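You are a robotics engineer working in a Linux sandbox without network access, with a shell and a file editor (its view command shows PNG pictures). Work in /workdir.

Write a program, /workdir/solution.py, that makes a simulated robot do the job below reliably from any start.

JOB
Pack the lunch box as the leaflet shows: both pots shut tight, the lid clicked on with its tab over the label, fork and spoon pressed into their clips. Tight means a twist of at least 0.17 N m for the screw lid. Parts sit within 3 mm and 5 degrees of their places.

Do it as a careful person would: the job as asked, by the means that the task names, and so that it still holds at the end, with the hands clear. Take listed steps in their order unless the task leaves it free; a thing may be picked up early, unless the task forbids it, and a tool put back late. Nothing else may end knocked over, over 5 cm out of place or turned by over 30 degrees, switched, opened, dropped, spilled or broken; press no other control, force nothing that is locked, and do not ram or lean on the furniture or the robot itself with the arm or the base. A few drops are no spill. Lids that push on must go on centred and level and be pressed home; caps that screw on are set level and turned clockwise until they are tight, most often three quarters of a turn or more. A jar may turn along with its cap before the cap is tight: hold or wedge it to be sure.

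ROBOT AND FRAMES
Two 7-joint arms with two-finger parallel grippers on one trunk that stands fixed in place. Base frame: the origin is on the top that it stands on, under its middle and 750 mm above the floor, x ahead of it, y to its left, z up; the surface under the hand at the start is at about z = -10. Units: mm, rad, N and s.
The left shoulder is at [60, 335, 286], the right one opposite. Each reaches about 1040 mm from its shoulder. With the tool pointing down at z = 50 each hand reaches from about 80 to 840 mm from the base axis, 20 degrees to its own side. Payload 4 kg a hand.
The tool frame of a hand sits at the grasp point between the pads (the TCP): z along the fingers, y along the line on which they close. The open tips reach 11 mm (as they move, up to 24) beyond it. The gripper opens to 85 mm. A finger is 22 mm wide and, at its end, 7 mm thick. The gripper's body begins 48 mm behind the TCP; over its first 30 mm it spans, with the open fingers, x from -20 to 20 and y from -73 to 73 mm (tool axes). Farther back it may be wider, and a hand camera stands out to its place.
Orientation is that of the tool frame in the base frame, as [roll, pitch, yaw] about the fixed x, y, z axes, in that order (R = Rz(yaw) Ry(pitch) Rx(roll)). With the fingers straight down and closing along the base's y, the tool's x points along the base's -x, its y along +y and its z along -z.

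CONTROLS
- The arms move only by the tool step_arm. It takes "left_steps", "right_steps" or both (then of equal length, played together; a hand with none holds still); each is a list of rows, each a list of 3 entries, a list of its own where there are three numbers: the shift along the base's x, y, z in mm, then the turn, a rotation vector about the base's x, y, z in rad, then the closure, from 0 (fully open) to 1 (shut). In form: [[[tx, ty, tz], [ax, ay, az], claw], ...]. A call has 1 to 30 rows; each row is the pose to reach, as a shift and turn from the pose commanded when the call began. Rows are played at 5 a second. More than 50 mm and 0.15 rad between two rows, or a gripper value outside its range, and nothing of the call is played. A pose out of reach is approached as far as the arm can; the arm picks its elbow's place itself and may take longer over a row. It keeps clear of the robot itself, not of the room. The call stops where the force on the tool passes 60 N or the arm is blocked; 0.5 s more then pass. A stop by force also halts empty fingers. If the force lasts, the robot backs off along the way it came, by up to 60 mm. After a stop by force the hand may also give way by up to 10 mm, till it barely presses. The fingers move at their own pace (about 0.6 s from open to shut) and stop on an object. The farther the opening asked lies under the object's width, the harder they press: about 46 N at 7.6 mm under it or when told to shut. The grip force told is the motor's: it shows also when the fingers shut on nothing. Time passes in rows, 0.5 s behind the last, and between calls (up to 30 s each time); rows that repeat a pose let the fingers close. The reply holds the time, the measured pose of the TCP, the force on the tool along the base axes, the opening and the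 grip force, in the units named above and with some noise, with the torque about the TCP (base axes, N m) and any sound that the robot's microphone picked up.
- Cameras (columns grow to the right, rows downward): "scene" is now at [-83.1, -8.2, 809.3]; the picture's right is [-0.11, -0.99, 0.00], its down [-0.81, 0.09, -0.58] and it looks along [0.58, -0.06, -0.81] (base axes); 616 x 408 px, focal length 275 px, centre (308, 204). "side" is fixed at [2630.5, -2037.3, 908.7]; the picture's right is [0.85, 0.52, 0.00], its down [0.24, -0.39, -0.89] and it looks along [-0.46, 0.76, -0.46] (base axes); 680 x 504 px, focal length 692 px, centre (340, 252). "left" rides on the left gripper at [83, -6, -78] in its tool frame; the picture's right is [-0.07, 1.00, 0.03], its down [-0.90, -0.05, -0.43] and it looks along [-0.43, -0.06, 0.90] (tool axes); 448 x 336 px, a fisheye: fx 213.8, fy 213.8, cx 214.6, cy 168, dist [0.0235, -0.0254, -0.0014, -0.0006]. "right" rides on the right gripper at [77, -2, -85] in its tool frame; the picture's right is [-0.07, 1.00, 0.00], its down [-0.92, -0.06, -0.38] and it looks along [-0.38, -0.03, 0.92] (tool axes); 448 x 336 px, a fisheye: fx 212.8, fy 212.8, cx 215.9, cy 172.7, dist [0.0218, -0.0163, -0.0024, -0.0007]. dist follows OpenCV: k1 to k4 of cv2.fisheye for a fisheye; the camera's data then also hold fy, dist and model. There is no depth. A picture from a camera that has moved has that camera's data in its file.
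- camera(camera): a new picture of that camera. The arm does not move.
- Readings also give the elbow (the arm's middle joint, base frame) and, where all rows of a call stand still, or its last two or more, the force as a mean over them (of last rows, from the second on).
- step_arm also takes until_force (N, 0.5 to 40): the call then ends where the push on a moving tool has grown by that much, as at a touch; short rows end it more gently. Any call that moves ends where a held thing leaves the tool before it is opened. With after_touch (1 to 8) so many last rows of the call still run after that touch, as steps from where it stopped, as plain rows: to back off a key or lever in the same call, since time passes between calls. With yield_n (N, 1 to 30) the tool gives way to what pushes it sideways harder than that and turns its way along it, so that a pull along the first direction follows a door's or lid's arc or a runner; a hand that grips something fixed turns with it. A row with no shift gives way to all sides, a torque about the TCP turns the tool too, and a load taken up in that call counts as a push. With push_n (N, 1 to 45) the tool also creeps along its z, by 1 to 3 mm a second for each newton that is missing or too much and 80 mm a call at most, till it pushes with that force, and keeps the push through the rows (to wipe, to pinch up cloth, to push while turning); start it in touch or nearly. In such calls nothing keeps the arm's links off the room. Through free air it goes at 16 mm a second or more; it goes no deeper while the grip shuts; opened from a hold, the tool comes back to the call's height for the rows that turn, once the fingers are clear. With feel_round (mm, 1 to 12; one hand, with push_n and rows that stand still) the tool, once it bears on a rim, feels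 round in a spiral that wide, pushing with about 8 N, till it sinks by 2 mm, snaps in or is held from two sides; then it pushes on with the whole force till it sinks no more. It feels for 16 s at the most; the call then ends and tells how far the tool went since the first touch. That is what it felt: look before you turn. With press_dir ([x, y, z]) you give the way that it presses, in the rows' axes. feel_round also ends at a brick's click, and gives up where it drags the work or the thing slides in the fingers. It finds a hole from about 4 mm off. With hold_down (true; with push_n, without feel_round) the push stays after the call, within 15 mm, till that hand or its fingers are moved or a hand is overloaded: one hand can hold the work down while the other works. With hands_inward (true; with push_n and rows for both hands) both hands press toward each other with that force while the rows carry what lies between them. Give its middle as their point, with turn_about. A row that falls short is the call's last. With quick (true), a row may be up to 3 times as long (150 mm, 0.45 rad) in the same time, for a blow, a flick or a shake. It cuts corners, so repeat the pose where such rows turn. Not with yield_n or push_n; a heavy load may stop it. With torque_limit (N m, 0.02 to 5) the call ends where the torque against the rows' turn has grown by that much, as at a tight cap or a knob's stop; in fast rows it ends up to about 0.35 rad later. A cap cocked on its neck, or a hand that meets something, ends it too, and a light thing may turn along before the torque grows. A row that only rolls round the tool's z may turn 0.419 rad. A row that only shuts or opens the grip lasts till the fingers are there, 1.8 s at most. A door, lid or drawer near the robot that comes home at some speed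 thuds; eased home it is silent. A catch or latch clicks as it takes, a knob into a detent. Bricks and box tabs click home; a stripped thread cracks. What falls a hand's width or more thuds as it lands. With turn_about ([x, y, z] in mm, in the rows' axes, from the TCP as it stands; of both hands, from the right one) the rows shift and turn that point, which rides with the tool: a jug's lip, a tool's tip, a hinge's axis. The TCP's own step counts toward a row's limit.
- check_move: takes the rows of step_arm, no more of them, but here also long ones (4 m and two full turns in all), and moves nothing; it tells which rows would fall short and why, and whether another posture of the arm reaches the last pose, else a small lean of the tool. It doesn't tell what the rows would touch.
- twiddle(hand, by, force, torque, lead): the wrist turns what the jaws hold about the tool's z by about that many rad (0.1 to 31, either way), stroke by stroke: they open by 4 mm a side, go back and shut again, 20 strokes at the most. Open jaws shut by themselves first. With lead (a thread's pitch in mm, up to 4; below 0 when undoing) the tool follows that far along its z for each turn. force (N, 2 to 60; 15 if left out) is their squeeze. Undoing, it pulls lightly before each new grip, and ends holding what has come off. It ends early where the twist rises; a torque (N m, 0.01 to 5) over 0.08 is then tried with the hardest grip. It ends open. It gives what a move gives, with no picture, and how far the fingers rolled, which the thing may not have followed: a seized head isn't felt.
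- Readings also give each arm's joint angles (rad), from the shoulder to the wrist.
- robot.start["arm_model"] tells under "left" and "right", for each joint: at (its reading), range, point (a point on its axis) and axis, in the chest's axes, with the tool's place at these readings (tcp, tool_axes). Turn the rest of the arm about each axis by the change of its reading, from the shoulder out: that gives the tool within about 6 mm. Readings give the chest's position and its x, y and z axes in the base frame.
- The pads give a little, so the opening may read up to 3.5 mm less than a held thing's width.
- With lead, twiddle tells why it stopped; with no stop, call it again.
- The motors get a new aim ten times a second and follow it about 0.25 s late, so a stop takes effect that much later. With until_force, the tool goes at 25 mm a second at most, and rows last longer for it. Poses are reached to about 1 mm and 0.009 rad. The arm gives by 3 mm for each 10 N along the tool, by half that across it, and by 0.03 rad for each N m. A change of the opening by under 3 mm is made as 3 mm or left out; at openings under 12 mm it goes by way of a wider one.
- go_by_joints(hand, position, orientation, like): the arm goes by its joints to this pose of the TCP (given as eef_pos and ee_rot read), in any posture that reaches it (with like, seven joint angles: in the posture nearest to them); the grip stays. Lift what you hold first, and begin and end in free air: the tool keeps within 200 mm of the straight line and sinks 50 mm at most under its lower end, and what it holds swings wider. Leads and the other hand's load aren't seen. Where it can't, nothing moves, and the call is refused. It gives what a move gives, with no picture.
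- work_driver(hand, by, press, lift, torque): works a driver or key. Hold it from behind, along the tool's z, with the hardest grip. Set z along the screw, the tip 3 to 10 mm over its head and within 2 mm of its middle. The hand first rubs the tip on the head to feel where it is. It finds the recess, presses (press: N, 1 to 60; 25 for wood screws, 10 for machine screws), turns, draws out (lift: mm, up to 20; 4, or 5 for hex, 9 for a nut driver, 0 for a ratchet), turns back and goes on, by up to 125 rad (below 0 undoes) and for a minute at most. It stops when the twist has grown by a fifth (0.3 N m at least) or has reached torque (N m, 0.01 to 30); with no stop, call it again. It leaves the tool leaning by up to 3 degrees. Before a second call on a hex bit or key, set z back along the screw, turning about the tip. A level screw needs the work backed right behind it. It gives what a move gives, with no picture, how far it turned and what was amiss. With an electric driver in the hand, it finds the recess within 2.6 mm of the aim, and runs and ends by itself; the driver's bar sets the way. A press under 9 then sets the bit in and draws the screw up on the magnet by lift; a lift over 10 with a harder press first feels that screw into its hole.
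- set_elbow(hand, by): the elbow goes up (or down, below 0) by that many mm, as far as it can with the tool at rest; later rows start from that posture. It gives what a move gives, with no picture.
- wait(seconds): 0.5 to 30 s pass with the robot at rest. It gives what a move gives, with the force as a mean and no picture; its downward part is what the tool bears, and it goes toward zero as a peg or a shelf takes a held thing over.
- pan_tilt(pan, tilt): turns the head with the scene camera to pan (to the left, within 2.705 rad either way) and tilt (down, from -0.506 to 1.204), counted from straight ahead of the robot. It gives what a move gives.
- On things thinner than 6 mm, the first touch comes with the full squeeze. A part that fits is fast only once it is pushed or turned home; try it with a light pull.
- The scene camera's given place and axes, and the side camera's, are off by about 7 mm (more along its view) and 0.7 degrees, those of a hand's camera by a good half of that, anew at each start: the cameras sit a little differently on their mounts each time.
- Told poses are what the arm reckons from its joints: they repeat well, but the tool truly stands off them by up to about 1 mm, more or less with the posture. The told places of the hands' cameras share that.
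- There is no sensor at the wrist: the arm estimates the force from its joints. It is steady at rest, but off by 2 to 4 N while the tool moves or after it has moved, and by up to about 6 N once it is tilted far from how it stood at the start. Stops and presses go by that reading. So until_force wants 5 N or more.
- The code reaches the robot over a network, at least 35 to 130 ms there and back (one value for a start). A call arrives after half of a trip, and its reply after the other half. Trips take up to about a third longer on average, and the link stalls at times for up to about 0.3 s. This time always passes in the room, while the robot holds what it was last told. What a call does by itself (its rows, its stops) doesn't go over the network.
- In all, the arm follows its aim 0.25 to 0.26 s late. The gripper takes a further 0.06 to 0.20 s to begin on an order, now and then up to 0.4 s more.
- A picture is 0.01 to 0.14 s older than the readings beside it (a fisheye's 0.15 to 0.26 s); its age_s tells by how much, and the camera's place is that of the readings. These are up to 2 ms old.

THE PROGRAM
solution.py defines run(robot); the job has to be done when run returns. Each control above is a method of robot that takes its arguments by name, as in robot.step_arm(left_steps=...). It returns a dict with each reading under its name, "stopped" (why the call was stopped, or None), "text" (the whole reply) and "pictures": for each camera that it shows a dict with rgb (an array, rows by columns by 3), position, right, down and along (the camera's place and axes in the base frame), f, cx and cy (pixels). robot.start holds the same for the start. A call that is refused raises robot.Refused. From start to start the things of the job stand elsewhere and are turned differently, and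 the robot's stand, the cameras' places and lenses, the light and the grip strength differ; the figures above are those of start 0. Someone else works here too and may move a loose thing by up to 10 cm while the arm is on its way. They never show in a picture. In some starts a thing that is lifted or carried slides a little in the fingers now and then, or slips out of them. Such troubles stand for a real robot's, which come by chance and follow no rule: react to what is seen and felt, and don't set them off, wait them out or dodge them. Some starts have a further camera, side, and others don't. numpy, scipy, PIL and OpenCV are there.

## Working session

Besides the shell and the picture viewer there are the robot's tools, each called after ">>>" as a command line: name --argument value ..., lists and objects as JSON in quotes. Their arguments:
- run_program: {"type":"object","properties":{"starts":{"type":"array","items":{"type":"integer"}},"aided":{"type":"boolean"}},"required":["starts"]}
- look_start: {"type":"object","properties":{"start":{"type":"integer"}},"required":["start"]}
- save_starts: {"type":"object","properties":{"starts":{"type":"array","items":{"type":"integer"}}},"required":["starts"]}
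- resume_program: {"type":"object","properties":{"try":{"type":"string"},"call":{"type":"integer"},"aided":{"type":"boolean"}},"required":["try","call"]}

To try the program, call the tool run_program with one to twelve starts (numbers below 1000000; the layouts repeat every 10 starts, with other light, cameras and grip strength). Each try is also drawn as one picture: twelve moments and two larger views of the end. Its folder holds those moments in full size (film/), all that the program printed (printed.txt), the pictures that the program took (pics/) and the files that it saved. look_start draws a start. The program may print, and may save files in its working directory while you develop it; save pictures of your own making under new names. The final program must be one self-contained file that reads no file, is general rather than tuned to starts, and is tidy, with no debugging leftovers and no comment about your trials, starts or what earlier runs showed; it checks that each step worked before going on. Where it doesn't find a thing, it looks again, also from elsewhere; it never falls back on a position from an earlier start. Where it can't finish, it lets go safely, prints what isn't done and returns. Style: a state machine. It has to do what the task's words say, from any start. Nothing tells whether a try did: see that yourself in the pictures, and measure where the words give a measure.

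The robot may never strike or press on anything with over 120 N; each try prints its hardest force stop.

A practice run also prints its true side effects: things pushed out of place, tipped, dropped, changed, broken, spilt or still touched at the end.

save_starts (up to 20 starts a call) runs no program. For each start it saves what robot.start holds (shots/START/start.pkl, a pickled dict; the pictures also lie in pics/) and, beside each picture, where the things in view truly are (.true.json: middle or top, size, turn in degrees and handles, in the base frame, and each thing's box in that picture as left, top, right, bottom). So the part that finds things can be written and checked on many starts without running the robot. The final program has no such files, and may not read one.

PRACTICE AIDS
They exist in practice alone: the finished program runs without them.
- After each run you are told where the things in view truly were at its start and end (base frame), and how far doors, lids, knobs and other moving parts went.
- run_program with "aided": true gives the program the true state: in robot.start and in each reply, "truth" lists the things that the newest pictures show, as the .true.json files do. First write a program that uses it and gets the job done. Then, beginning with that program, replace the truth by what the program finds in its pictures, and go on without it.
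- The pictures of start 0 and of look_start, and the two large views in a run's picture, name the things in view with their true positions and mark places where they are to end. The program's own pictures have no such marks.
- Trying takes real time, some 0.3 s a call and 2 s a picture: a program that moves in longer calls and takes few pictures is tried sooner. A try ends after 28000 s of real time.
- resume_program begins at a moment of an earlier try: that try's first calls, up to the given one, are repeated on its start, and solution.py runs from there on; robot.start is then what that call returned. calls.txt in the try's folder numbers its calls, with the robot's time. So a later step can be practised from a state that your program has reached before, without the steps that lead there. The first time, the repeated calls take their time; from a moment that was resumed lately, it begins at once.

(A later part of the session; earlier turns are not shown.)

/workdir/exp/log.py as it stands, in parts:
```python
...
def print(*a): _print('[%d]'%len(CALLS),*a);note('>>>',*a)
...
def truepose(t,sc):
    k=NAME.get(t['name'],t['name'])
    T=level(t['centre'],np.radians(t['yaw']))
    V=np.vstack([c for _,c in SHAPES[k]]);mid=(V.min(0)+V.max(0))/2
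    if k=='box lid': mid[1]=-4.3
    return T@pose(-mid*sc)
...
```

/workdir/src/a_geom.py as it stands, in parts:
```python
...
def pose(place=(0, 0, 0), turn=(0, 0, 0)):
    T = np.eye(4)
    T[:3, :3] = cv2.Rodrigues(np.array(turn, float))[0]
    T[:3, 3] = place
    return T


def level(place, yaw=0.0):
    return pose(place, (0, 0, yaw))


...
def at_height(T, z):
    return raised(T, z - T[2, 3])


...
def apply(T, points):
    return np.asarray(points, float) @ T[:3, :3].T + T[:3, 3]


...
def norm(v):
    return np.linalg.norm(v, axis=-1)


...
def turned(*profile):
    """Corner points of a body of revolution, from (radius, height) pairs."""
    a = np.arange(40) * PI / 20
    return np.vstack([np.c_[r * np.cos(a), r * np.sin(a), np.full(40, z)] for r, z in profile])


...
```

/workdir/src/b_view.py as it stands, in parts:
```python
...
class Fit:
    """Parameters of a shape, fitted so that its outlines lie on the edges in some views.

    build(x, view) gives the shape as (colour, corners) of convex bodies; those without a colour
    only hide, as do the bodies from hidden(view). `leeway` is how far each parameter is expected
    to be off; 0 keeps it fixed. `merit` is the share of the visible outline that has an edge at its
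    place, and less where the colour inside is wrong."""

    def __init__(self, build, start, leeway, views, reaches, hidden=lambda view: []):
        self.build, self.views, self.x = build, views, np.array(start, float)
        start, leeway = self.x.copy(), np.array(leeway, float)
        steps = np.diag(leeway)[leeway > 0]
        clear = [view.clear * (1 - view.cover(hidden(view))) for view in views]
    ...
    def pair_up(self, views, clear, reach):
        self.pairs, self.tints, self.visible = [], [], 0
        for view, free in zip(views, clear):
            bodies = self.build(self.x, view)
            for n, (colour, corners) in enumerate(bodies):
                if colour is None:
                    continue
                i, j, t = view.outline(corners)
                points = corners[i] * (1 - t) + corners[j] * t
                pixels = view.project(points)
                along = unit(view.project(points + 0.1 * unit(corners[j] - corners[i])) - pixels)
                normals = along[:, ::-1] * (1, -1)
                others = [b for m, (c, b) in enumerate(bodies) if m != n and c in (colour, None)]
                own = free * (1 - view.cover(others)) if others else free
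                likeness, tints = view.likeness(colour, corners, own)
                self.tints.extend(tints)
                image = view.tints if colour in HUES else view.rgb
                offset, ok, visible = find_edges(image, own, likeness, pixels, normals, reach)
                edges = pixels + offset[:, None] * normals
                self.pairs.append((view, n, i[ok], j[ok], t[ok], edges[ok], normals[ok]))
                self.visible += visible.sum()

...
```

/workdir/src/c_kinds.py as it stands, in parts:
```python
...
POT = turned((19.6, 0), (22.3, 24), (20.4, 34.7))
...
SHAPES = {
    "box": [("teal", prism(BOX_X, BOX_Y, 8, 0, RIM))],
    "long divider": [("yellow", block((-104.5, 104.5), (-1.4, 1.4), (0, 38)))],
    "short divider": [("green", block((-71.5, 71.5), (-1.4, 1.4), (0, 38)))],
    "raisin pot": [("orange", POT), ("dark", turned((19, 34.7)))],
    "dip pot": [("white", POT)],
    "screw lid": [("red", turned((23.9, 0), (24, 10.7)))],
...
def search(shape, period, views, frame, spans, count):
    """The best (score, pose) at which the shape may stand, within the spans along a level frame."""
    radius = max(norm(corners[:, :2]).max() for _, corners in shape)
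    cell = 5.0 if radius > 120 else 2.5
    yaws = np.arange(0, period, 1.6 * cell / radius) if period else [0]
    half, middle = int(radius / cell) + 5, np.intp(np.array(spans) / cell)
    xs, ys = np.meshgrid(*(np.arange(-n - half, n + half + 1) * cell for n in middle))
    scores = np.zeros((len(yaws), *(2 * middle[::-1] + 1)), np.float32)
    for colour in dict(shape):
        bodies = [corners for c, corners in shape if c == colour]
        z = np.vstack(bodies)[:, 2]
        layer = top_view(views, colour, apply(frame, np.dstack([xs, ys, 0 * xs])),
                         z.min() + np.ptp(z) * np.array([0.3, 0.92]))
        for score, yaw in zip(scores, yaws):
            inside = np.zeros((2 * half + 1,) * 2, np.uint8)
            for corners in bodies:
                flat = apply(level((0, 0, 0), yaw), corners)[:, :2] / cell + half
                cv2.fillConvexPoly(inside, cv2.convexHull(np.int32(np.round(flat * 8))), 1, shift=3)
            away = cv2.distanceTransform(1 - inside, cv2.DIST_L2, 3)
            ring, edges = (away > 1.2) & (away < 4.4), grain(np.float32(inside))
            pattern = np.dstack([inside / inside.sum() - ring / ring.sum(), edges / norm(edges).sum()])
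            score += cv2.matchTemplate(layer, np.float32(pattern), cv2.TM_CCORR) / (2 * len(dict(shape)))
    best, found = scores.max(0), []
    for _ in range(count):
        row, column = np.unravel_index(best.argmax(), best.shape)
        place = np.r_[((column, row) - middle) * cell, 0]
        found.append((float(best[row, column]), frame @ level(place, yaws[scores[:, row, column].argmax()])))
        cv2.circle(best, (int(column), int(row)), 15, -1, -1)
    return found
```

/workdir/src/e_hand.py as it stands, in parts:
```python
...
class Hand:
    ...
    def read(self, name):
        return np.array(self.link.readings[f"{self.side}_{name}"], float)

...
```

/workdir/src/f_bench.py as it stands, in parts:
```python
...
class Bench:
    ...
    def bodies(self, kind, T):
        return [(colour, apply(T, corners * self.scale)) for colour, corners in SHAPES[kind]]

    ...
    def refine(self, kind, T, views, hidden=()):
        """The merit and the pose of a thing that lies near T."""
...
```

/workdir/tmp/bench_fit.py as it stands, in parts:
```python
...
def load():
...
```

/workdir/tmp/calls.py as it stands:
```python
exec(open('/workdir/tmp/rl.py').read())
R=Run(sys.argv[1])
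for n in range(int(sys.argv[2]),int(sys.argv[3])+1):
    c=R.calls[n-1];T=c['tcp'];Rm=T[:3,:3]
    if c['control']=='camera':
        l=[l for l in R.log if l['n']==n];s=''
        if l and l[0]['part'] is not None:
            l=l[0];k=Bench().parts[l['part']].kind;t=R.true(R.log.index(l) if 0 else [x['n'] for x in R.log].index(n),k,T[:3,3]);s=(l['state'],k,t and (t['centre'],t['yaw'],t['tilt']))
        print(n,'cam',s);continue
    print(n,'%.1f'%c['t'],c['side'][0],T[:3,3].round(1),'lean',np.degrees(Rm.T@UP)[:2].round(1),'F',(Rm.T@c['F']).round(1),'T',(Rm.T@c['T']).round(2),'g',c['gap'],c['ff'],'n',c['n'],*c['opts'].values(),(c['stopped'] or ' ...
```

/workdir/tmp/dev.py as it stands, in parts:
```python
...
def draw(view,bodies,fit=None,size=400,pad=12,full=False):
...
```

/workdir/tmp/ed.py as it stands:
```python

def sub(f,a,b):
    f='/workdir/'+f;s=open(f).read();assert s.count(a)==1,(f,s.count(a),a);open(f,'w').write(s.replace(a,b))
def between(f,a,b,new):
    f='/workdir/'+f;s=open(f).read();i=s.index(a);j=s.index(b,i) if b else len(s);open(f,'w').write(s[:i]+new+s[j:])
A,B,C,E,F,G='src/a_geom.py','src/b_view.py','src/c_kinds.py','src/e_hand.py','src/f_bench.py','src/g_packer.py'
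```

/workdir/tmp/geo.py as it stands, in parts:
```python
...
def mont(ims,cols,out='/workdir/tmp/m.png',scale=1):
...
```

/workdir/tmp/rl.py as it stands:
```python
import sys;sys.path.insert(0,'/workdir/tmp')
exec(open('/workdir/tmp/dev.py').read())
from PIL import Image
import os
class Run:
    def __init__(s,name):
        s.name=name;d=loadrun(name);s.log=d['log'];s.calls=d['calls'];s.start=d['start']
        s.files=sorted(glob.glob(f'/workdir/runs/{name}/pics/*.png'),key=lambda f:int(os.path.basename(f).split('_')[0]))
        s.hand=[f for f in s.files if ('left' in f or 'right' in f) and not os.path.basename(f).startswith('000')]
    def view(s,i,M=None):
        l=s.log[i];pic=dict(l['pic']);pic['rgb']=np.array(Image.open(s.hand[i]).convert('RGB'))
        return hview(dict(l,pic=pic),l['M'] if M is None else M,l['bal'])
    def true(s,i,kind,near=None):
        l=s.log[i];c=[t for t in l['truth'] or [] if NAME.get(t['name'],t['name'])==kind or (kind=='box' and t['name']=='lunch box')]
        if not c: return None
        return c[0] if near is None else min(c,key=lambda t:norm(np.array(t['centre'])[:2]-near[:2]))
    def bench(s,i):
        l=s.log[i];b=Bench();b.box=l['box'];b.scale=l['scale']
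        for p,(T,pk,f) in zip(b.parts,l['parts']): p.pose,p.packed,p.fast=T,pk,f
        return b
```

```bash
cd /workdir && python tmp/calls.py 019_start2 568 577 | cut -c1-200; echo; python tmp/calls.py 019_start4 598 608 | cut -c1-200; echo; python tmp/calls.py 019_start8 489 497| cut -c1-200; echo; python tmp/calls.py 016_start3 806 814| cut -c1-200; echo;  python tmp/calls.py 016_start6 604 620| cut -c1-200
```

```text
568 869.1 l [566.  134.6  43. ] lean [0.5 0.1] F [-1.5 -1.2 -0.8] T [-0.08  0.3   0.12] g 62.0 0.1 n 1  
569 869.9 l [566.3 134.5  43. ] lean [-0.2 -0.1] F [-0.9 -1.  -0.1] T [-0.06  0.15  0.08] g 62.0 0.1 n 1  
570 870.8 l [565.  135.6  42.6] lean [-0.2 -0.1] F [-1.4 -1.6 -0.2] T [-0.18  0.2   0.22] g 62.0 0.0 n 1  
571 871.7 l [565.  135.9  43.4] lean [-0.1 -0.1] F [-1.8 -1.9 -3.5] T [-0.23  0.1   0.21] g 43.6 14.5 n 1  
572 cam ('grasp', 'quiche', ([567.0, 135.0, 16.0], 3.0, 0))
573 872.9 l [565.  135.2  46.2] lean [-0.2 -0.1] F [-1.4 -0.6  1. ] T [-0.04  0.16  0.19] g 43.6 5.7 n 6 row 1 (left hand): the held thing left the tool;  
574 874.0 l [564.8 136.2  68.3] lean [-0.1 -0.2] F [-1.5 -2.2  0.8] T [-0.3   0.24  0.22] g 43.6 0.0 n 6 row 3 (left hand): the held thing left the tool;  
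575 875.3 l [565.2 135.9 105.8] lean [-0.1 -0.2] F [-0.1  0.   1.2] T [ 0.01 -0.03  0.2 ] g 43.6 0.0 n 4  
576 877.9 l [472.1 -84.6 113.7] lean [-0.   0.1] F [-0.6 -0.1 -1. ] T [0.07 0.05 0.17] g 43.6 0.0 n 10  
577 cam ('carry', 'quiche', ([567.0, 135.0, 16.0], 3.0, 0))

598 1002.4 l [500.3 -81.   50.2] lean [-0.3 -0.1] F [ 2.1 -0.2 -3.8] T [ 0.04 -0.32 -0.08] g 50.4 0.0 n 5 6  
599 cam ('grasp', 'quiche', ([502.0, -81.0, 23.0], -163.0, 0))
600 1003.8 l [500.8 -80.9  50.3] lean [0.4 0. ] F [ 1.3 -1.5 -3.6] T [-0.28 -0.24  0.01] g 50.4 0.0 n 1  
601 1004.6 l [499.7 -81.2  48.9] lean [0.1 0.3] F [ 0.4  0.5 -2.8] T [-0.07 -0.1   0.01] g 50.4 0.0 n 1  
602 1005.4 l [500.4 -81.2  49.3] lean [-0.3 -0.1] F [ 0.7  0.2 -2.7] T [-0.14 -0.23  0.  ] g 50.4 0.0 n 1  
603 1006.6 l [500.8 -81.1  50.4] lean [ 0.  -0.3] F [-0.3  0.4 -3.8] T [-0.01 -0.34 -0.05] g 43.3 6.6 n 1  
604 cam ('grasp', 'quiche', ([502.0, -82.0, 23.0], -163.0, 0))
605 1008.5 l [500.6 -80.7  83.5] lean [-0.1 -0. ] F [ 1.9  0.  -2.1] T [-0.08 -0.33  0.36] g 44.3 0.0 n 6 row 4 (left hand): the held thing left the tool;  
606 1009.9 l [500.7 -81.3 106.6] lean [ 0.2 -0.3] F [-0.4  0.1 -1.6] T [-0.08  0.1   0.02] g 44.3 0.0 n 4  
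607 1011.1 l [468.1 -57.3 115. ] lean [-0.  -0.1] F [ 1.9 -0.1 -2.5] T [-0.04 -0.44  0.14] g 44.3 0.0 n 3  
608 cam ('carry', 'quiche', ([501.0, -80.0, 23.0], -163.0, 0))

489 797.6 l [461.5 250.5  64.8] lean [0.1 0. ] F [-0.2  1.1 -0.1] T [0.14 0.06 0.09] g 69.2 0.1 n 1  
490 799.8 l [461.3 250.7  35. ] lean [ 0. -0.] F [1.  1.1 0.6] T [ 0.11 -0.07 -0.11] g 69.2 0.1 n 8 6  
491 cam ('grasp', 'baking cup', ([461.0, 251.0, 17.0], 98.0, 0))
492 801.6 l [461.7 250.2  38.1] lean [ 0.2 -0. ] F [-0.7  0.8 -4. ] T [ 0.12 -0.19  0.09] g 36.1 3.5 n 1  
493 cam ('grasp', 'baking cup', ([461.0, 251.0, 19.0], 98.0, 0))
494 803.8 l [461.8 249.9  97.8] lean [ 0.2 -0. ] F [0.1 1.1 0.8] T [0.03 0.22 0.21] g 35.0 0.1 n 6  
495 805.8 l [477.3  69.5 106.4] lean [ 0.  -0.1] F [ 1.3 -0.1  0.2] T [ 0.07 -0.14 -0.06] g 38.0 0.2 n 10 row 7 (left hand): the held thing left the tool;  
496 807.3 l [484.6  -7.8 110.7] lean [ 0.  -0.2] F [ 0.5 -0.  -0.4] T [-0.32 -0.15  0.1 ] g 38.0 0.0 n 4  
497 cam ('carry', 'baking cup', ([473.0, 166.0, 17.0], 98.0, 0))

806 1178.2 l [585.9 210.2  39.7] lean [0.1 0.1] F [ 1.2 -0.7 -0.1] T [-0.15 -0.23  0.02] g 69.2 0.0 n 1  
807 1179.0 l [586.  208.8  39.6] lean [0.1 0.1] F [ 1.3 -0.7 -0.1] T [-0.16 -0.29  0.06] g 69.2 0.0 n 1  
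808 1179.8 l [586.  210.1  39.5] lean [-0.   0.1] F [ 1.2 -1.2  0.2] T [-0.22 -0.31  0.01] g 69.2 0.0 n 1  
809 1181.4 l [586.1 210.3  39.8] lean [-0.2 -0.2] F [ 0.7 -0.5 -0.2] T [-0.16 -0.21 -0.03] g 53.6 43.3 n 1  
810 cam ('grasp', 'ice pack', ([586.0, 210.0, 16.0], 54.0, 0))
811 1183.3 l [585.5 209.6 103.3] lean [-0.2 -0.2] F [1.4 0.  1.6] T [-0.06 -0.2  -0.05] g 53.6 43.4 n 6  
812 1187.4 l [509.1  35.4 113.2] lean [-0.2 -0.1] F [-1.3 -0.5 -0.5] T [-0.07  0.33 -0.05] g 47.2 0.1 n 19 row 17 (left hand): the held thing left the tool; 
813 1188.6 l [500.5  17.3 113.3] lean [-0.2 -0.1] F [-0.7 -0.7 -1.7] T [-0.09  0.23  0.05] g 47.2 0.0 n 3  
814 cam ('carry', 'ice pack', ([517.0, 51.0, 69.0], -61.0, 0))

604 855.2 r [447.1 -81.3 114.3] lean [-0.1  0.1] F [0.8 0.8 1.1] T [ 0.17 -0.2   0.11] g 42.3 0.1 n 10  
605 cam ('carry', 'quiche', ([462.0, -31.0, 21.0], -34.0, 0))
606 860.2 r [421.7 -77.4 108.4] lean [-0.3 -0.4] F [ 0.8 -0.9  1.5] T [-0.19 -0.22  0.15] g 42.3 0.0 n 21  
607 863.3 r [406.8 -75.  104.6] lean [-0.6 -0.3] F [-0.1 -0.2  1.2] T [-0.05 -0.06  0.03] g 42.3 0.0 n 13  
608 864.1 r [406.7 -76.2 100.1] lean [-0.1 -0.3] F [ 0.  -0.5  2.5] T [-0.17 -0.21  0.04] g 42.3 0.1 n 1  
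609 864.8 r [407.3 -75.7 100.8] lean [0.  0.1] F [-0.3  0.1  2. ] T [-0.12  0.03  0.05] g 42.3 0.1 n 1  
610 865.6 r [406.5 -75.7 100.8] lean [-0.6 -0.2] F [-0.5 -0.4  2.3] T [-0.3   0.14  0.29] g 42.3 0.0 n 1  
611 868.4 r [407.6 -75.4  59.9] lean [-0.6 -0.2] F [ 1.3 -0.1  2.3] T [-0.08 -0.23  0.09] g 42.3 0.2 n 11 6  
612 869.1 r [406.6 -75.5  60.2] lean [0.  0.2] F [ 0.6 -0.1  1.4] T [-0.04 -0.23 -0.05] g 42.3 0.1 n 1  
613 869.9 r [407.  -75.6  60.1] lean [-0.1 -0.3] F [ 0.9 -0.2  1.7] T [-0.08 -0.2   0.07] g 42.3 0.0 n 1  
614 870.6 r [406.7 -75.5  60.1] lean [-0.6 -0.2] F [1.1 0.3 1.9] T [-0.2  -0.09  0.07] g 42.3 0.2 n 1  
615 872.1 r [407.4 -76.1  55.5] lean [-0.4  0.1] F [0.  0.9 1. ] T [-0.01  0.08 -0.04] g 42.3 0.1 n 4 6  
616 872.9 r [407.4 -76.3  55.8] lean [-0.5  0.1] F [0.2 0.9 1.1] T [0.05 0.03 0.03] g 42.3 0.0 n 1  
617 873.9 r [407.5 -76.4  55.9] lean [-0.2  0.1] F [0.2 0.5 1.6] T [-0.2   0.03  0.16] g 51.3 0.0 n 1  
618 875.6 r [407.8 -76.5  80.6] lean [-0.2  0. ] F [-0.4  1.   2.7] T [0.06 0.09 0.05] g 51.3 0.0 n 6  
619 877.0 r [407.  -76.6 113.3] lean [-0.2  0.1] F [-0.4  1.1  1.5] T [-0.   -0.03 -0.2 ] g 51.3 0.1 n 4  
620 878.9 r [436.6 -52.6 118.6] lean [-0.1  0.2] F [0.5 0.3 2.4] T [ 0.07 -0.24  0.09] g 85.2 0.1 n 7  
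```

```bash
cd /workdir && cat runs/019_start2/printed.txt | head; ls runs/019_start2/film; tail -n 5 runs/019_start2/calls.txt | cut -c1-200; ls exp tmp
```

```text
[577] CARRY: the quiche has slipped from the fingers
[923] The lunch box is packed.
00_0s.png
01_37s.png
02_90s.png
03_152s.png
04_215s.png
05_335s.png
06_469s.png
07_715s.png
08_838s.png
09_982s.png
10_1214s.png
11_1366s.png
919 1359.8 s step_arm
920 1360.8 s step_arm
921 1361.2 s camera
922 1362.8 s step_arm
923 1365.7 s step_arm
exp:
collect.py
e1.py
e2.py
e3.py
e4.py
e5.py
e6.py
lib.py
log.py
rim.py
stop.py

tmp:
Q3.pkl
T3.pkl
X.pkl
ba.py
bench_fit.py
both.py
cal.pkl
cal2.pkl
calls.py
col.py
dev.py
ed.py
geo.py
m.png
m1.py
m2.png
m2.py
m3.py
mont.py
o1.txt
o2.txt
o3.txt
o4.txt
o_0.6.txt
o_0.7.txt
o_0.85.txt
o_0.txt
o_1.txt
o_a.txt
o_b.txt
o_c.txt
o_d.txt
ov0.png
ov1.png
rl.py
shots.py
t1.py
t10.py
t11.py
t12.py
t13.py
t14.py
t15.py
t16.py
t17.py
t18.py
t19.py
t2.py
t20.py
t21.py
t22.py
t23.py
t24.py
t25.py
t3.py
t4.py
t5.py
t6.py
t7.py
t8.py
t9.py
u1.py
u2.py
u3.py
u4.py
u5.py
u6.py
u7.py
u8.py
u9.py
```

```bash
cd /workdir && cat > tmp/v1.py <<'EOF'
exec(open('/workdir/tmp/rl.py').read())
kinds=sys.argv[1].split(',')
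for name in sys.argv[2:]:
    R=Run(name);L=R.log
    for i,l in enumerate(L):
        if l['state']=='grasp' and l['held'] is not None and Bench().parts[l['part']].kind in kinds:
            n=l['n'];c=R.calls[n-2];ask=85*(1-c['last'][2])
            s='%s %s sc %.3f ask %.1f (%.1f):'%(name[4:],Bench().parts[l['part']].kind[:4],l['scale'],ask,ask/l['scale'])
            k=n-2;cnt=0
            while k<len(R.calls) and cnt<9:
                c=R.calls[k];k+=1
                if c['control']!='step_arm': continue
                if abs(85*(1-c['last'][2])-ask)>0.1: break
                s+=' %.1f/%.1f%s'%(c['gap'],c['ff'],'!' if c['stopped'] and 'left the' in c['stopped'] else '');cnt+=1
            print(s)
EOF
python tmp/v1.py quiche 019_start{0,2,4,7,8,9} 016_start{3,6}; python tmp/v1.py "baking cup" 019_start{0,2,4,7,8,9}; python tmp/v1.py "clementine,ice pack,dip pot" 019_start{0,2,4,7,8,9}
```

```text
start0 quic sc 1.001 ask 42.3 (42.3): 43.1/1.9 43.1/1.5 43.1/1.5 43.1/1.8 43.1/1.9 43.1/1.8 43.1/1.8 43.1/2.0 43.1/1.4
start0 quic sc 1.001 ask 43.0 (43.0): 42.5/11.2 44.0/4.5! 43.6/1.2 43.6/1.0 43.6/1.0 43.6/1.2 43.6/1.0 43.6/1.1 43.6/1.3
start0 quic sc 1.001 ask 43.0 (43.0): 44.0/2.4 44.0/3.0 44.0/2.6 44.0/2.7 44.0/2.4 44.0/2.4 44.0/2.8 44.0/3.0 44.0/2.6
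start2 quic sc 1.012 ask 43.5 (43.0): 43.6/14.5 43.6/5.7! 43.6/0.0! 43.6/0.0 43.6/0.0
start2 quic sc 1.012 ask 43.5 (43.0): 44.4/2.9 44.4/2.4 44.4/3.0 44.4/2.9 44.4/2.4 44.4/2.6 44.4/2.9 44.4/2.8 44.4/2.7
start2 quic sc 1.012 ask 43.5 (43.0): 44.4/2.3 44.8/2.8 44.8/3.3 44.8/2.9 44.8/2.9 44.8/2.7 44.8/2.8 44.8/2.3 44.8/3.2
start4 quic sc 1.019 ask 43.8 (43.0): 45.1/2.6 45.1/2.7 45.1/2.7 45.1/2.6 45.1/2.5 45.1/2.6 45.1/2.6 45.1/3.0 45.1/2.4
start4 quic sc 1.019 ask 43.8 (43.0): 43.3/6.6 44.3/0.0! 44.3/0.0 44.3/0.0
start7 quic sc 1.038 ask 44.6 (43.0): 45.1/2.0 45.1/2.3 45.1/2.3 45.1/2.3 45.1/2.5 45.1/2.8 45.1/2.4 45.1/1.9 45.1/2.3
start7 quic sc 1.038 ask 44.6 (43.0): 44.9/3.4 44.9/3.5 44.9/3.8 44.9/3.2 44.9/3.2 44.9/3.1 44.9/3.2 44.9/3.1 44.9/3.2
start8 quic sc 1.028 ask 44.2 (43.0): 45.6/2.5 45.6/2.1 45.6/2.2 45.6/2.6 45.6/2.1 45.6/1.9 45.6/2.1 45.6/1.8 45.6/2.9
start8 quic sc 1.028 ask 44.2 (43.0): 45.2/3.1 45.2/2.4 45.2/2.1 45.2/2.4 45.2/1.9 45.2/1.9 45.2/2.5 45.2/2.8 45.2/2.8
start9 quic sc 1.000 ask 43.0 (43.0): 44.4/2.7 44.4/1.7 44.4/2.9 44.4/2.2 44.4/2.6 44.4/2.3 44.4/2.4 44.4/1.8 44.4/2.2
start9 quic sc 1.000 ask 43.0 (43.0): 40.5/25.9 44.4/1.3! 44.4/1.3 44.4/1.9 44.4/1.5 44.4/2.1 44.4/1.5 44.4/1.6 44.4/2.0
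start3 quic sc 1.057 ask 44.4 (42.0): 45.6/2.3! 45.6/2.7 45.6/2.5 45.6/2.6 45.6/1.9 45.6/2.4 45.6/2.4 45.6/2.6 45.6/2.5
start3 quic sc 1.057 ask 44.4 (42.0): 44.8/5.3 44.8/6.0 44.8/5.3 44.8/6.1 44.8/5.7 44.8/5.3 44.8/5.7 44.8/5.9 44.8/6.5
start3 quic sc 1.057 ask 44.4 (42.0): 44.4/6.5 44.4/6.0 44.4/5.9 44.4/6.2 44.4/6.1 44.4/6.2 44.4/5.9 44.4/6.1 44.4/6.0
start3 quic sc 1.057 ask 44.4 (42.0): 45.6/2.6! 45.6/3.3 45.6/3.1 45.6/2.9 45.6/2.8 45.6/3.1 45.6/3.2 45.6/2.7 45.6/3.0
start6 quic sc 1.001 ask 42.0 (42.0): 43.5/2.7 43.5/2.8 43.5/3.0 43.5/2.2 43.5/2.8 43.5/2.4 43.5/2.3 43.5/3.0 43.5/2.4
start6 quic sc 1.001 ask 42.0 (42.0): 43.2/3.9 43.2/2.9 43.2/2.4 43.2/2.8 43.2/2.4 43.2/2.5 43.2/2.2 43.2/2.7 43.2/3.0
start6 quic sc 1.001 ask 42.0 (42.0): 43.5/2.5 43.5/2.3 42.3/0.0! 42.3/0.1 42.3/0.0 42.3/0.0 42.3/0.1 42.3/0.1 42.3/0.0
start6 quic sc 1.001 ask 42.0 (42.0): 43.2/2.3 43.2/2.3 43.2/2.1 43.2/1.6 43.2/2.2 43.2/1.6 43.2/2.2 43.2/1.9 43.2/1.6
start0 baki sc 1.001 ask 36.0 (36.0): 36.7/1.6 36.3/0.1 36.3/0.3 36.3/0.7 36.3/0.3 36.3/0.2 36.3/0.3 36.3/0.0 36.3/0.4
start0 baki sc 1.001 ask 36.0 (36.0): 34.8/3.3 34.1/0.0! 34.3/0.1 34.3/0.7 34.3/0.4 34.3/0.3 34.3/0.0 34.3/0.1 34.3/0.2
start2 baki sc 1.012 ask 36.4 (36.0): 36.8/1.7 36.4/0.5 36.4/0.1 36.4/0.7 36.4/0.5 36.4/0.9 36.4/1.2 36.4/0.4 36.4/0.3
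start2 baki sc 1.012 ask 36.4 (36.0): 35.6/3.4 35.2/0.6! 35.2/0.5 35.2/0.1 35.2/0.4 35.2/1.0 35.2/0.7 35.2/0.1 35.2/0.2
start4 baki sc 1.019 ask 36.7 (36.0): 36.3/3.5 35.7/0.6 35.7/0.1 35.7/1.4 35.7/0.6 35.7/0.2 35.7/0.6 35.7/0.7 35.7/0.7
start4 baki sc 1.019 ask 36.7 (36.0): 35.3/2.8 34.9/0.0 34.9/0.8 34.9/0.6 34.9/0.1 34.9/0.4 34.9/0.7 34.9/0.6 34.9/0.3
start7 baki sc 1.038 ask 37.4 (36.0): 38.1/2.9 37.6/0.4 37.6/0.6 37.2/0.3 37.2/0.7 37.2/0.4 37.2/0.6 37.2/0.8 37.2/0.4
start7 baki sc 1.038 ask 37.4 (36.0): 38.1/2.7 37.6/0.3 37.6/0.0 37.6/0.0 37.6/0.8 37.6/0.2 37.6/0.8 37.6/1.1 37.6/0.8
start8 baki sc 1.028 ask 37.0 (36.0): 36.1/3.5 35.0/0.1 38.0/0.2! 38.0/0.0
start8 baki sc 1.028 ask 37.0 (36.0): 36.9/2.1 36.5/0.4 36.5/0.0 36.5/0.2 36.5/0.3 36.5/0.0 36.5/0.4 36.5/0.5 36.5/0.2
start8 baki sc 1.028 ask 37.0 (36.0): 36.1/4.0 35.3/0.7 35.3/0.0 35.3/0.2 35.3/0.5 35.3/0.0 35.3/0.5 35.3/1.0 35.3/0.5
start9 baki sc 1.000 ask 36.0 (36.0): 36.9/2.6 36.0/0.1 36.0/0.4 36.0/0.2 36.0/0.5 36.0/0.2 36.0/0.0 36.0/0.3 36.0/0.6
start9 baki sc 1.000 ask 36.0 (36.0): 36.9/3.1 36.0/0.1 36.0/0.5 36.0/0.8 36.0/0.0 36.0/0.1 36.0/0.6 36.0/0.1 36.0/0.1
start0 dip  sc 1.001 ask 33.5 (33.5): 40.5/26.5 40.5/26.6 40.5/26.9 40.5/26.6 40.5/26.5 40.0/26.4 40.0/26.3 40.5/26.4 40.5/26.9
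start0 ice  sc 1.001 ask 45.0 (45.0): 51.3/27.1 51.3/27.4 51.3/27.2 51.3/27.1 51.3/27.0 51.3/26.6 51.3/27.5 51.3/27.0 51.3/27.1
start0 clem sc 1.001 ask 46.3 (46.3): 48.0/5.0 48.0/4.4 48.0/5.3 48.0/5.2 48.0/4.6 48.0/4.4 48.0/4.1 48.0/4.7 48.0/4.5
start2 dip  sc 1.012 ask 33.9 (33.5): 39.2/23.9 39.2/23.5 39.2/23.4 39.2/23.2 39.2/22.8 39.2/23.1 39.2/23.0 39.2/22.7 39.2/23.3
start2 ice  sc 1.012 ask 45.6 (45.0): 51.6/30.0 51.6/30.1 51.6/30.0 51.6/29.5 51.6/29.4 51.6/30.1 51.6/29.9 51.6/29.7 51.6/30.0
start2 clem sc 1.012 ask 46.9 (46.3): 46.8/33.6 48.4/5.4! 48.4/4.9 48.4/5.2 48.4/4.9 48.4/5.3 48.4/4.6 48.4/5.0 48.4/5.3
start4 dip  sc 1.019 ask 34.1 (33.5): 39.3/20.8 39.3/20.7 39.3/21.2 39.3/20.9 39.3/21.5 39.3/20.6 39.3/21.1 39.3/20.7
start7 dip  sc 1.038 ask 34.8 (33.5): 39.6/32.3 39.6/24.2 39.6/24.4 39.6/23.9 39.6/23.8 39.6/23.7 39.6/24.0 39.6/24.3 39.6/23.4
start8 dip  sc 1.028 ask 34.4 (33.5): 39.1/23.8 39.1/23.0 39.1/22.8 39.1/23.6 39.1/23.2 39.1/22.9 39.1/22.9 39.1/22.6 39.1/23.3
start9 dip  sc 1.000 ask 33.5 (33.5): 38.1/20.8 37.5/20.7 37.5/20.7 37.5/20.5 37.5/20.2 37.5/20.6 37.5/20.3 37.5/20.0 37.5/19.8
start9 ice  sc 1.000 ask 45.0 (45.0): 51.3/34.5 51.3/34.5 51.3/34.2 51.3/34.5 51.3/33.3 51.3/34.4 51.3/33.9 51.3/34.3 51.3/34.1
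start9 clem sc 1.000 ask 46.3 (46.3): 48.0/5.2 48.0/5.1 48.0/4.5 48.0/4.8 48.0/4.6 48.0/5.0 48.0/4.6 48.0/5.1 48.0/5.4
```

```bash
cd /workdir && cat tmp/bench_fit.py; cat > tmp/v2.py <<'EOF'
exec(open('/workdir/tmp/rl.py').read())
ims=[]
for name in ['019_start%d'%s for s in (0,1,2,4,5,7,8,9)]:
    R=Run(name);L=R.log
    I=[i for i,l in enumerate(L) if l['part']==4 and l['state']=='locate'][1:2]+[i for i,l in enumerate(L) if l['part']==4 and l['state']=='grasp'][:1]+[i for i,l in enumerate(L) if l['part']==4 and l['state']=='check'][:1]
    for i in I:
        b=R.bench(i);t=R.true(i,'dip pot');T=truepose(t,b.scale)[1];v=R.view(i)
        im=draw(v,[('white',apply(T,turned((20.4,34.7))[::5]*b.scale)),('white',apply(T,turned((1,0))*b.scale))],size=230,pad=22);ims.append(im)
mont(ims,6)
EOF
python tmp/v2.py
```

```text
from dev import *
import dev,collections
CAL=pickle.load(open('cal2.pkl','rb'))
def load():
  C=[]
  for r in RUNS:
    D=loadrun(r);b=Bench();b.box=D['box'];b.scale=D['scale'];V=[];G={}
    for s in('left','right'):
        LL=[l for l in D['log'] if l['side']==s];G[s]=g=grey([hview(LL[k],CAL[r,s]) for k in range(4)]);V+=[hview(LL[k],CAL[r,s],g) for k in range(4)]
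    TT=[truepose(t,b.scale) for t in D['truth']];C=[]
    for l in D['log']:
        k=NAME.get(l['tag'],l['tag'])
        if k in SHAPES:
            P=min((P for kk,P in TT if kk==k),key=lambda P:norm((P-l['tcp'])[:2,3]))
            C.append((r,b,k,P,[hview(l,CAL[r,l['side']],G[l['side']])],k))
            if 'divider' in k: C.append((r,b,k,P,sorted(V,key=lambda v:-v.sight(P[:3,3]))[:4],k+' hi'))
    yield from C
def bench(n=3):
  R=collections.defaultdict(list);rng=np.random.default_rng(0);t=0;c=0
  for r,b,k,P,V,tag in load():
    m0,T0=b.refine(k,P,V)
    if m0<.25 : print('lost',r,tag,round(m0,2));continue
    for i in range(n):
        a=rng.uniform(0,7);T=nudged(T0,np.r_[3.5*np.cos(a),3.5*np.sin(a),0,0,0,rng.normal()*.015*bool(HANDLING[k].period)])
        t0=time.time();m,T=b.refine(k,T,V);t+=time.time()-t0;c+=len(V)
        R[tag].append((m0,norm((T0-P)[:2,3]),norm((T-T0)[:2,3]),m))
  for k in sorted(R):
    X=np.array(R[k]);print(f'{k:17s} merit',np.percentile(X[:,0],[0,50]),'err',np.percentile(X[:,1],[50,100]),'conv',np.percentile(X[:,2],[50,90,100]),'>0.7: %d/%d'%((X[:,2]>.7).sum(),len(X)))
  print('ms per view',1000*t/c)
if __name__=='__main__':
    mode=sys.argv[1]
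    if mode!='base':
        w=float(sys.argv[2])
        def likeness(self, colour, corners, clear):
            inside, rim, wide = (self.cover([corners], margin) * clear > 0.5 for margin in (-2, 2, 14))
            sh=self.shades//7 if mode=='hs' else self.shades
            own, other = (np.bincount(sh[area], minlength=37 * 42) / (area.sum() + 20) for area in (inside, wide & ~rim))
            return self.mask(colour) + w*np.float32(own / (own + other + 0.002))[sh], self.mask(colour)[inside]
        View.likeness=likeness
    bench()
```

View /workdir/tmp/m.png

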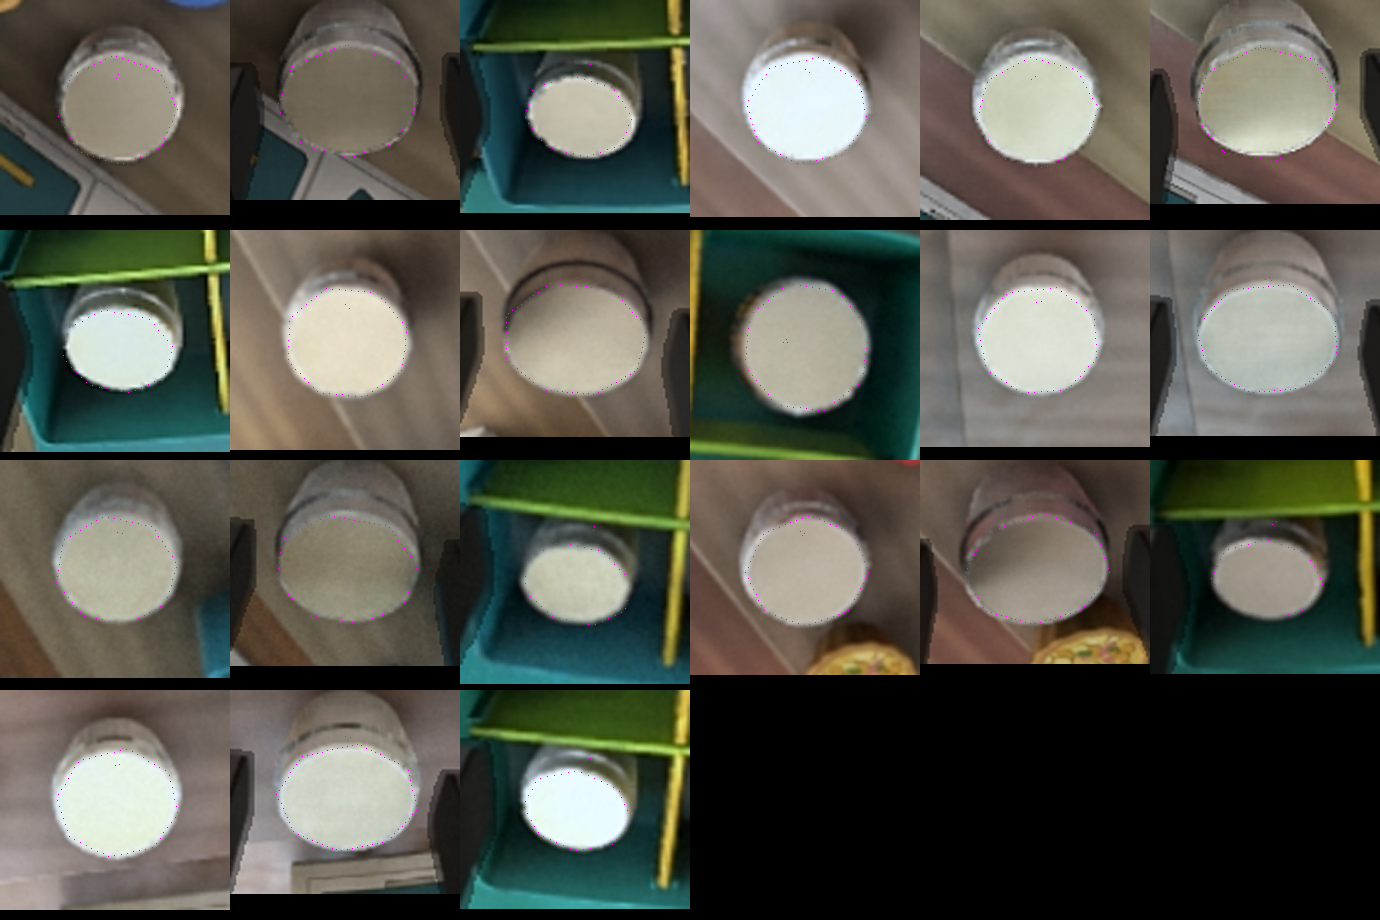

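```bash
cd /workdir && cat > tmp/p1.py <<'EOF'
exec(open('/workdir/tmp/ed.py').read())
sub(C,'''"dip pot": [("white", POT)],''','''"dip pot": [(None, POT), ("white", turned((20.4, 34.7)))],''')
sub(C,'''    for colour in dict(shape):
''','''    colours = [colour for colour in dict(shape) if colour]
    for colour in colours:
''')
sub(C,"(2 * len(dict(shape)))","(2 * len(colours))")
sub(B,"if m != n and c in (colour, None)]","if m != n and c == colour]")
sub(B,'''those without a colour
    only hide, as do the bodies from hidden(view).''','''those without a colour
    are clear. The bodies from hidden(view) hide it.''')
EOF
python tmp/p1.py
cat > tmp/v3.py <<'EOF'
# re-fit the sizes of round parts from the locate and grasp views
exec(open('/workdir/tmp/rl.py').read())
import collections
res=collections.defaultdict(list)
for name in ['019_start%d'%s for s in (0,1,2,4,5,7,8,9)]:
    R=Run(name);L=R.log
    for i,l in enumerate(L):
        if l['state']=='grasp' and l['held'] is None and L[i-1]['state']=='locate':
            b=R.bench(i);p=b.parts[l['part']]
            if p.packed: continue
            V=[R.view(j) for j in (i-2,i-1,i)]
            def build(x,view): return [(c,apply(p.pose@level((x[0],x[1],0),x[5]),k*b.scale*(1+x[2],1+x[2]+x[4],1+x[3]))) for c,k in SHAPES[p.kind]]
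            per=bool(p.how.period)
            f=Fit(build,np.zeros(6),(5,5,.1,.1,.1*per,.05*per),V,(6,3,2,2))
            ms=[b.refine(p.kind,p.pose,[v])[0] for v in V]
            res[p.kind].append([f.merit,*(100*f.x[2:5]),*ms])
for k,X in res.items():
    X=np.array(X);print('%-14s n%2d merit'%(k,len(X)),np.percentile(X[:,0],[0,50]),'r,h,dy %',np.median(X[:,1:4],0).round(1),'sd',X[:,1:4].std(0).round(1),'min single',X[:,4:].min(0))
EOF
python tmp/v3.py
```

```text
long divider   n 8 merit [0.93 0.98] r,h,dy % [-0.6  1.  10.4] sd [1.  2.1 6.3] min single [0.89 0.94 0.88]
short divider  n16 merit [0.9  0.98] r,h,dy % [-1.   2.4 12. ] sd [0.8 3.1 9.7] min single [0.7  0.74 0.78]
raisin pot     n 8 merit [0.62 0.79] r,h,dy % [-3.3  4.   0. ] sd [1.1 1.1 0. ] min single [0.56 0.61 0.52]
dip pot        n13 merit [0.45 0.54] r,h,dy % [-0.6  2.4  0. ] sd [2.3 1.2 0. ] min single [0.48 0.44 0.23]
screw lid      n 6 merit [0.92 0.98] r,h,dy % [0.2 4.9 0. ] sd [0.3 2.5 0. ] min single [0.98 0.94 0.9 ]
snap lid       n 6 merit [0.82 0.88] r,h,dy % [ 0.  10.8  0. ] sd [0.2 3.3 0. ] min single [0.86 0.82 0.52]
baking cup     n13 merit [0.75 0.98] r,h,dy % [0.5 3.6 0. ] sd [0.4 1.1 0. ] min single [0.89 0.88 0.56]
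quiche         n13 merit [0.55 0.95] r,h,dy % [ 0.1 -0.1  0. ] sd [0.6 1.  0. ] min single [0.42 0.46 0.  ]
ice pack       n 3 merit [0.74 0.94] r,h,dy % [-0.6  2.8  0. ] sd [0.8 1.  0.4] min single [0.84 0.83 0.59]
clementine     n 3 merit [1. 1.] r,h,dy % [ 0.2 -2.1  0. ] sd [0.2 0.3 0. ] min single [1.   1.   0.98]
box lid        n 3 merit [0.93 0.94] r,h,dy % [-0.1 -0.1  0.1] sd [0.2 0.5 0.2] min single [0.95 0.95 0.92]
fork           n 3 merit [0.96 0.97] r,h,dy % [-0.   0.2  0.3] sd [0.2 4.1 0.3] min single [0.98 0.97 0.96]
spoon          n 3 merit [0.93 0.97] r,h,dy % [ 0.4 -5.3  1. ] sd [0.5 6.3 0.1] min single [0.94 1.   0.98]
```

```bash
cd /workdir && cat > tmp/v4.py <<'EOF'
import json,glob,collections,numpy as np
res=collections.defaultdict(list)
for d in sorted(glob.glob('shots/*')):
    T=[]
    for f in glob.glob(d+'/pics/*scene*.true.json'): T=json.load(open(f))
    if isinstance(T,dict): T=T.get('things',T)
    lid=[t for t in T if t['name']=='lunch box lid']
    if not lid: continue
    sc=lid[0]['size'][0]/221
    z0=np.mean([t['centre'][2]-t['size'][2]/2 for t in T])
    for t in T: res[t['name']].append(np.r_[np.array(t['size'])/sc,(t['centre'][2]-z0)/sc,t.get('tilt',0)])
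print(T[0])
for k,X in res.items(): X=np.array(X);print(k,len(X),X.mean(0).round(1),X.std(0).round(1))
EOF
python tmp/v4.py
```

```text
{'name': 'long divider', 'centre': [323.0, -18.0, 27.0], 'size': [209.0, 3.0, 38.0], 'yaw': -102.0, 'tilt': 0, 'foot_top_z': [8.0, 46.0], 'box': [283, 208, 340, 223]}
long divider 80 [207.4   2.9  37.6  18.    0. ] [0.4 0.  0.3 0.3 0. ]
short divider 160 [141.7   2.9  37.6  18.    0. ] [0.3 0.  0.3 0.3 0. ]
dip pot 80 [44.  44.  34.8 16.4  0. ] [0.3 0.3 0.3 0.3 0. ]
raisin pot 80 [44.  44.  34.8 16.4  0. ] [0.3 0.3 0.3 0.3 0. ]
baking cup 160 [52.6 52.6 20.7  9.8  0. ] [0.2 0.2 0.2 0.2 0. ]
mini quiche 160 [47.  47.  25.3 11.7  0. ] [0.3 0.3 0.3 0.2 0. ]
clementine 80 [48.8 48.8 38.5 18.2  0. ] [0.2 0.2 0.3 0.3 0. ]
ice pack 80 [50.8 50.8 24.6 11.2  0. ] [0.2 0.2 0.2 0.3 0. ]
snap lid 80 [47.8 47.8 11.4  4.7  0. ] [0.2 0.2 0.3 0.3 0. ]
screw lid 80 [47.8 47.8 11.4  4.7  0. ] [0.2 0.2 0.3 0.3 0. ]
lunch box lid 80 [221.  162.6  28.1  13.2   0. ] [0.  0.4 0.3 0.3 0. ]
lunch fork 80 [119.4  20.7   7.8  10.    1.2] [0.3 0.2 0.1 0.3 1. ]
lunch spoon 80 [118.1  28.1   7.8  10.3   0.6] [0.4 0.3 0.1 0.3 1.8]
```

```bash
cd /workdir && cat > tmp/v5.py <<'EOF'
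# worst single-view fits at locate / grasp / check
exec(open('/workdir/tmp/rl.py').read())
kinds=sys.argv[1].split(',');out=[]
for name in sys.argv[2:]:
    R=Run(name);L=R.log
    for i,l in enumerate(L):
        if l['part'] is None: continue
        b=R.bench(i);p=b.parts[l['part']]
        if p.kind not in kinds or l['state'] not in('locate','grasp','carry'): continue
        t=R.true(i,p.kind,l['tcp'][:3,3])
        if not t: continue
        T=truepose(t,b.scale)[1] if l['held'] is None else l['tcp']@l['held']
        if l['held'] is None: T=at_height(T,p.pose[2,3])
        v=R.view(i);fs=[];_f=Fit.__init__
        def f(s,*a,**k): _f(s,*a,**k);fs.append(s)
        Fit.__init__=f;m,T2=b.refine(p.kind,T,[v]);Fit.__init__=_f
        out.append((m,name,l['n'],l['state'],l['held'] is not None,norm((T2-T)[:2,3]),v,b.bodies(p.kind,T2),fs[-1]))
out.sort(key=first_item)
print(len(out),np.percentile([o[0] for o in out],[0,10,25,50]),'err',np.percentile([o[5] for o in out],[50,90,100]))
ims=[]
for o in out[:12]:
    print('%.2f'%o[0],*o[1:5],'%.1f'%o[5],end='; ');ims.append(draw(o[6],[b for b in o[7] if b[0]],o[8],size=301,pad=18))
mont(ims,4)
EOF
python tmp/v5.py "quiche,snap lid,raisin pot,baking cup" 019_start{0,1,2,4,5,7,8,9}
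```

```text
216 [0.   0.41 0.61 0.83] err [1.   2.03 4.72]
0.00 019_start8 497 carry True 0.0; 0.00 019_start2 577 carry True 1.4; 0.02 019_start4 608 carry True 2.1; 0.23 019_start8 529 grasp True 2.2; 0.25 019_start7 540 grasp True 0.4; 0.27 019_start8 571 grasp True 3.0; 0.30 019_start0 483 grasp True 2.4; 0.31 019_start4 541 carry True 3.6; 0.33 019_start0 487 carry True 4.2; 0.35 019_start8 493 grasp True 2.3; 0.36 019_start0 454 carry True 1.9; 0.36 019_start9 500 grasp True 1.6; 
```

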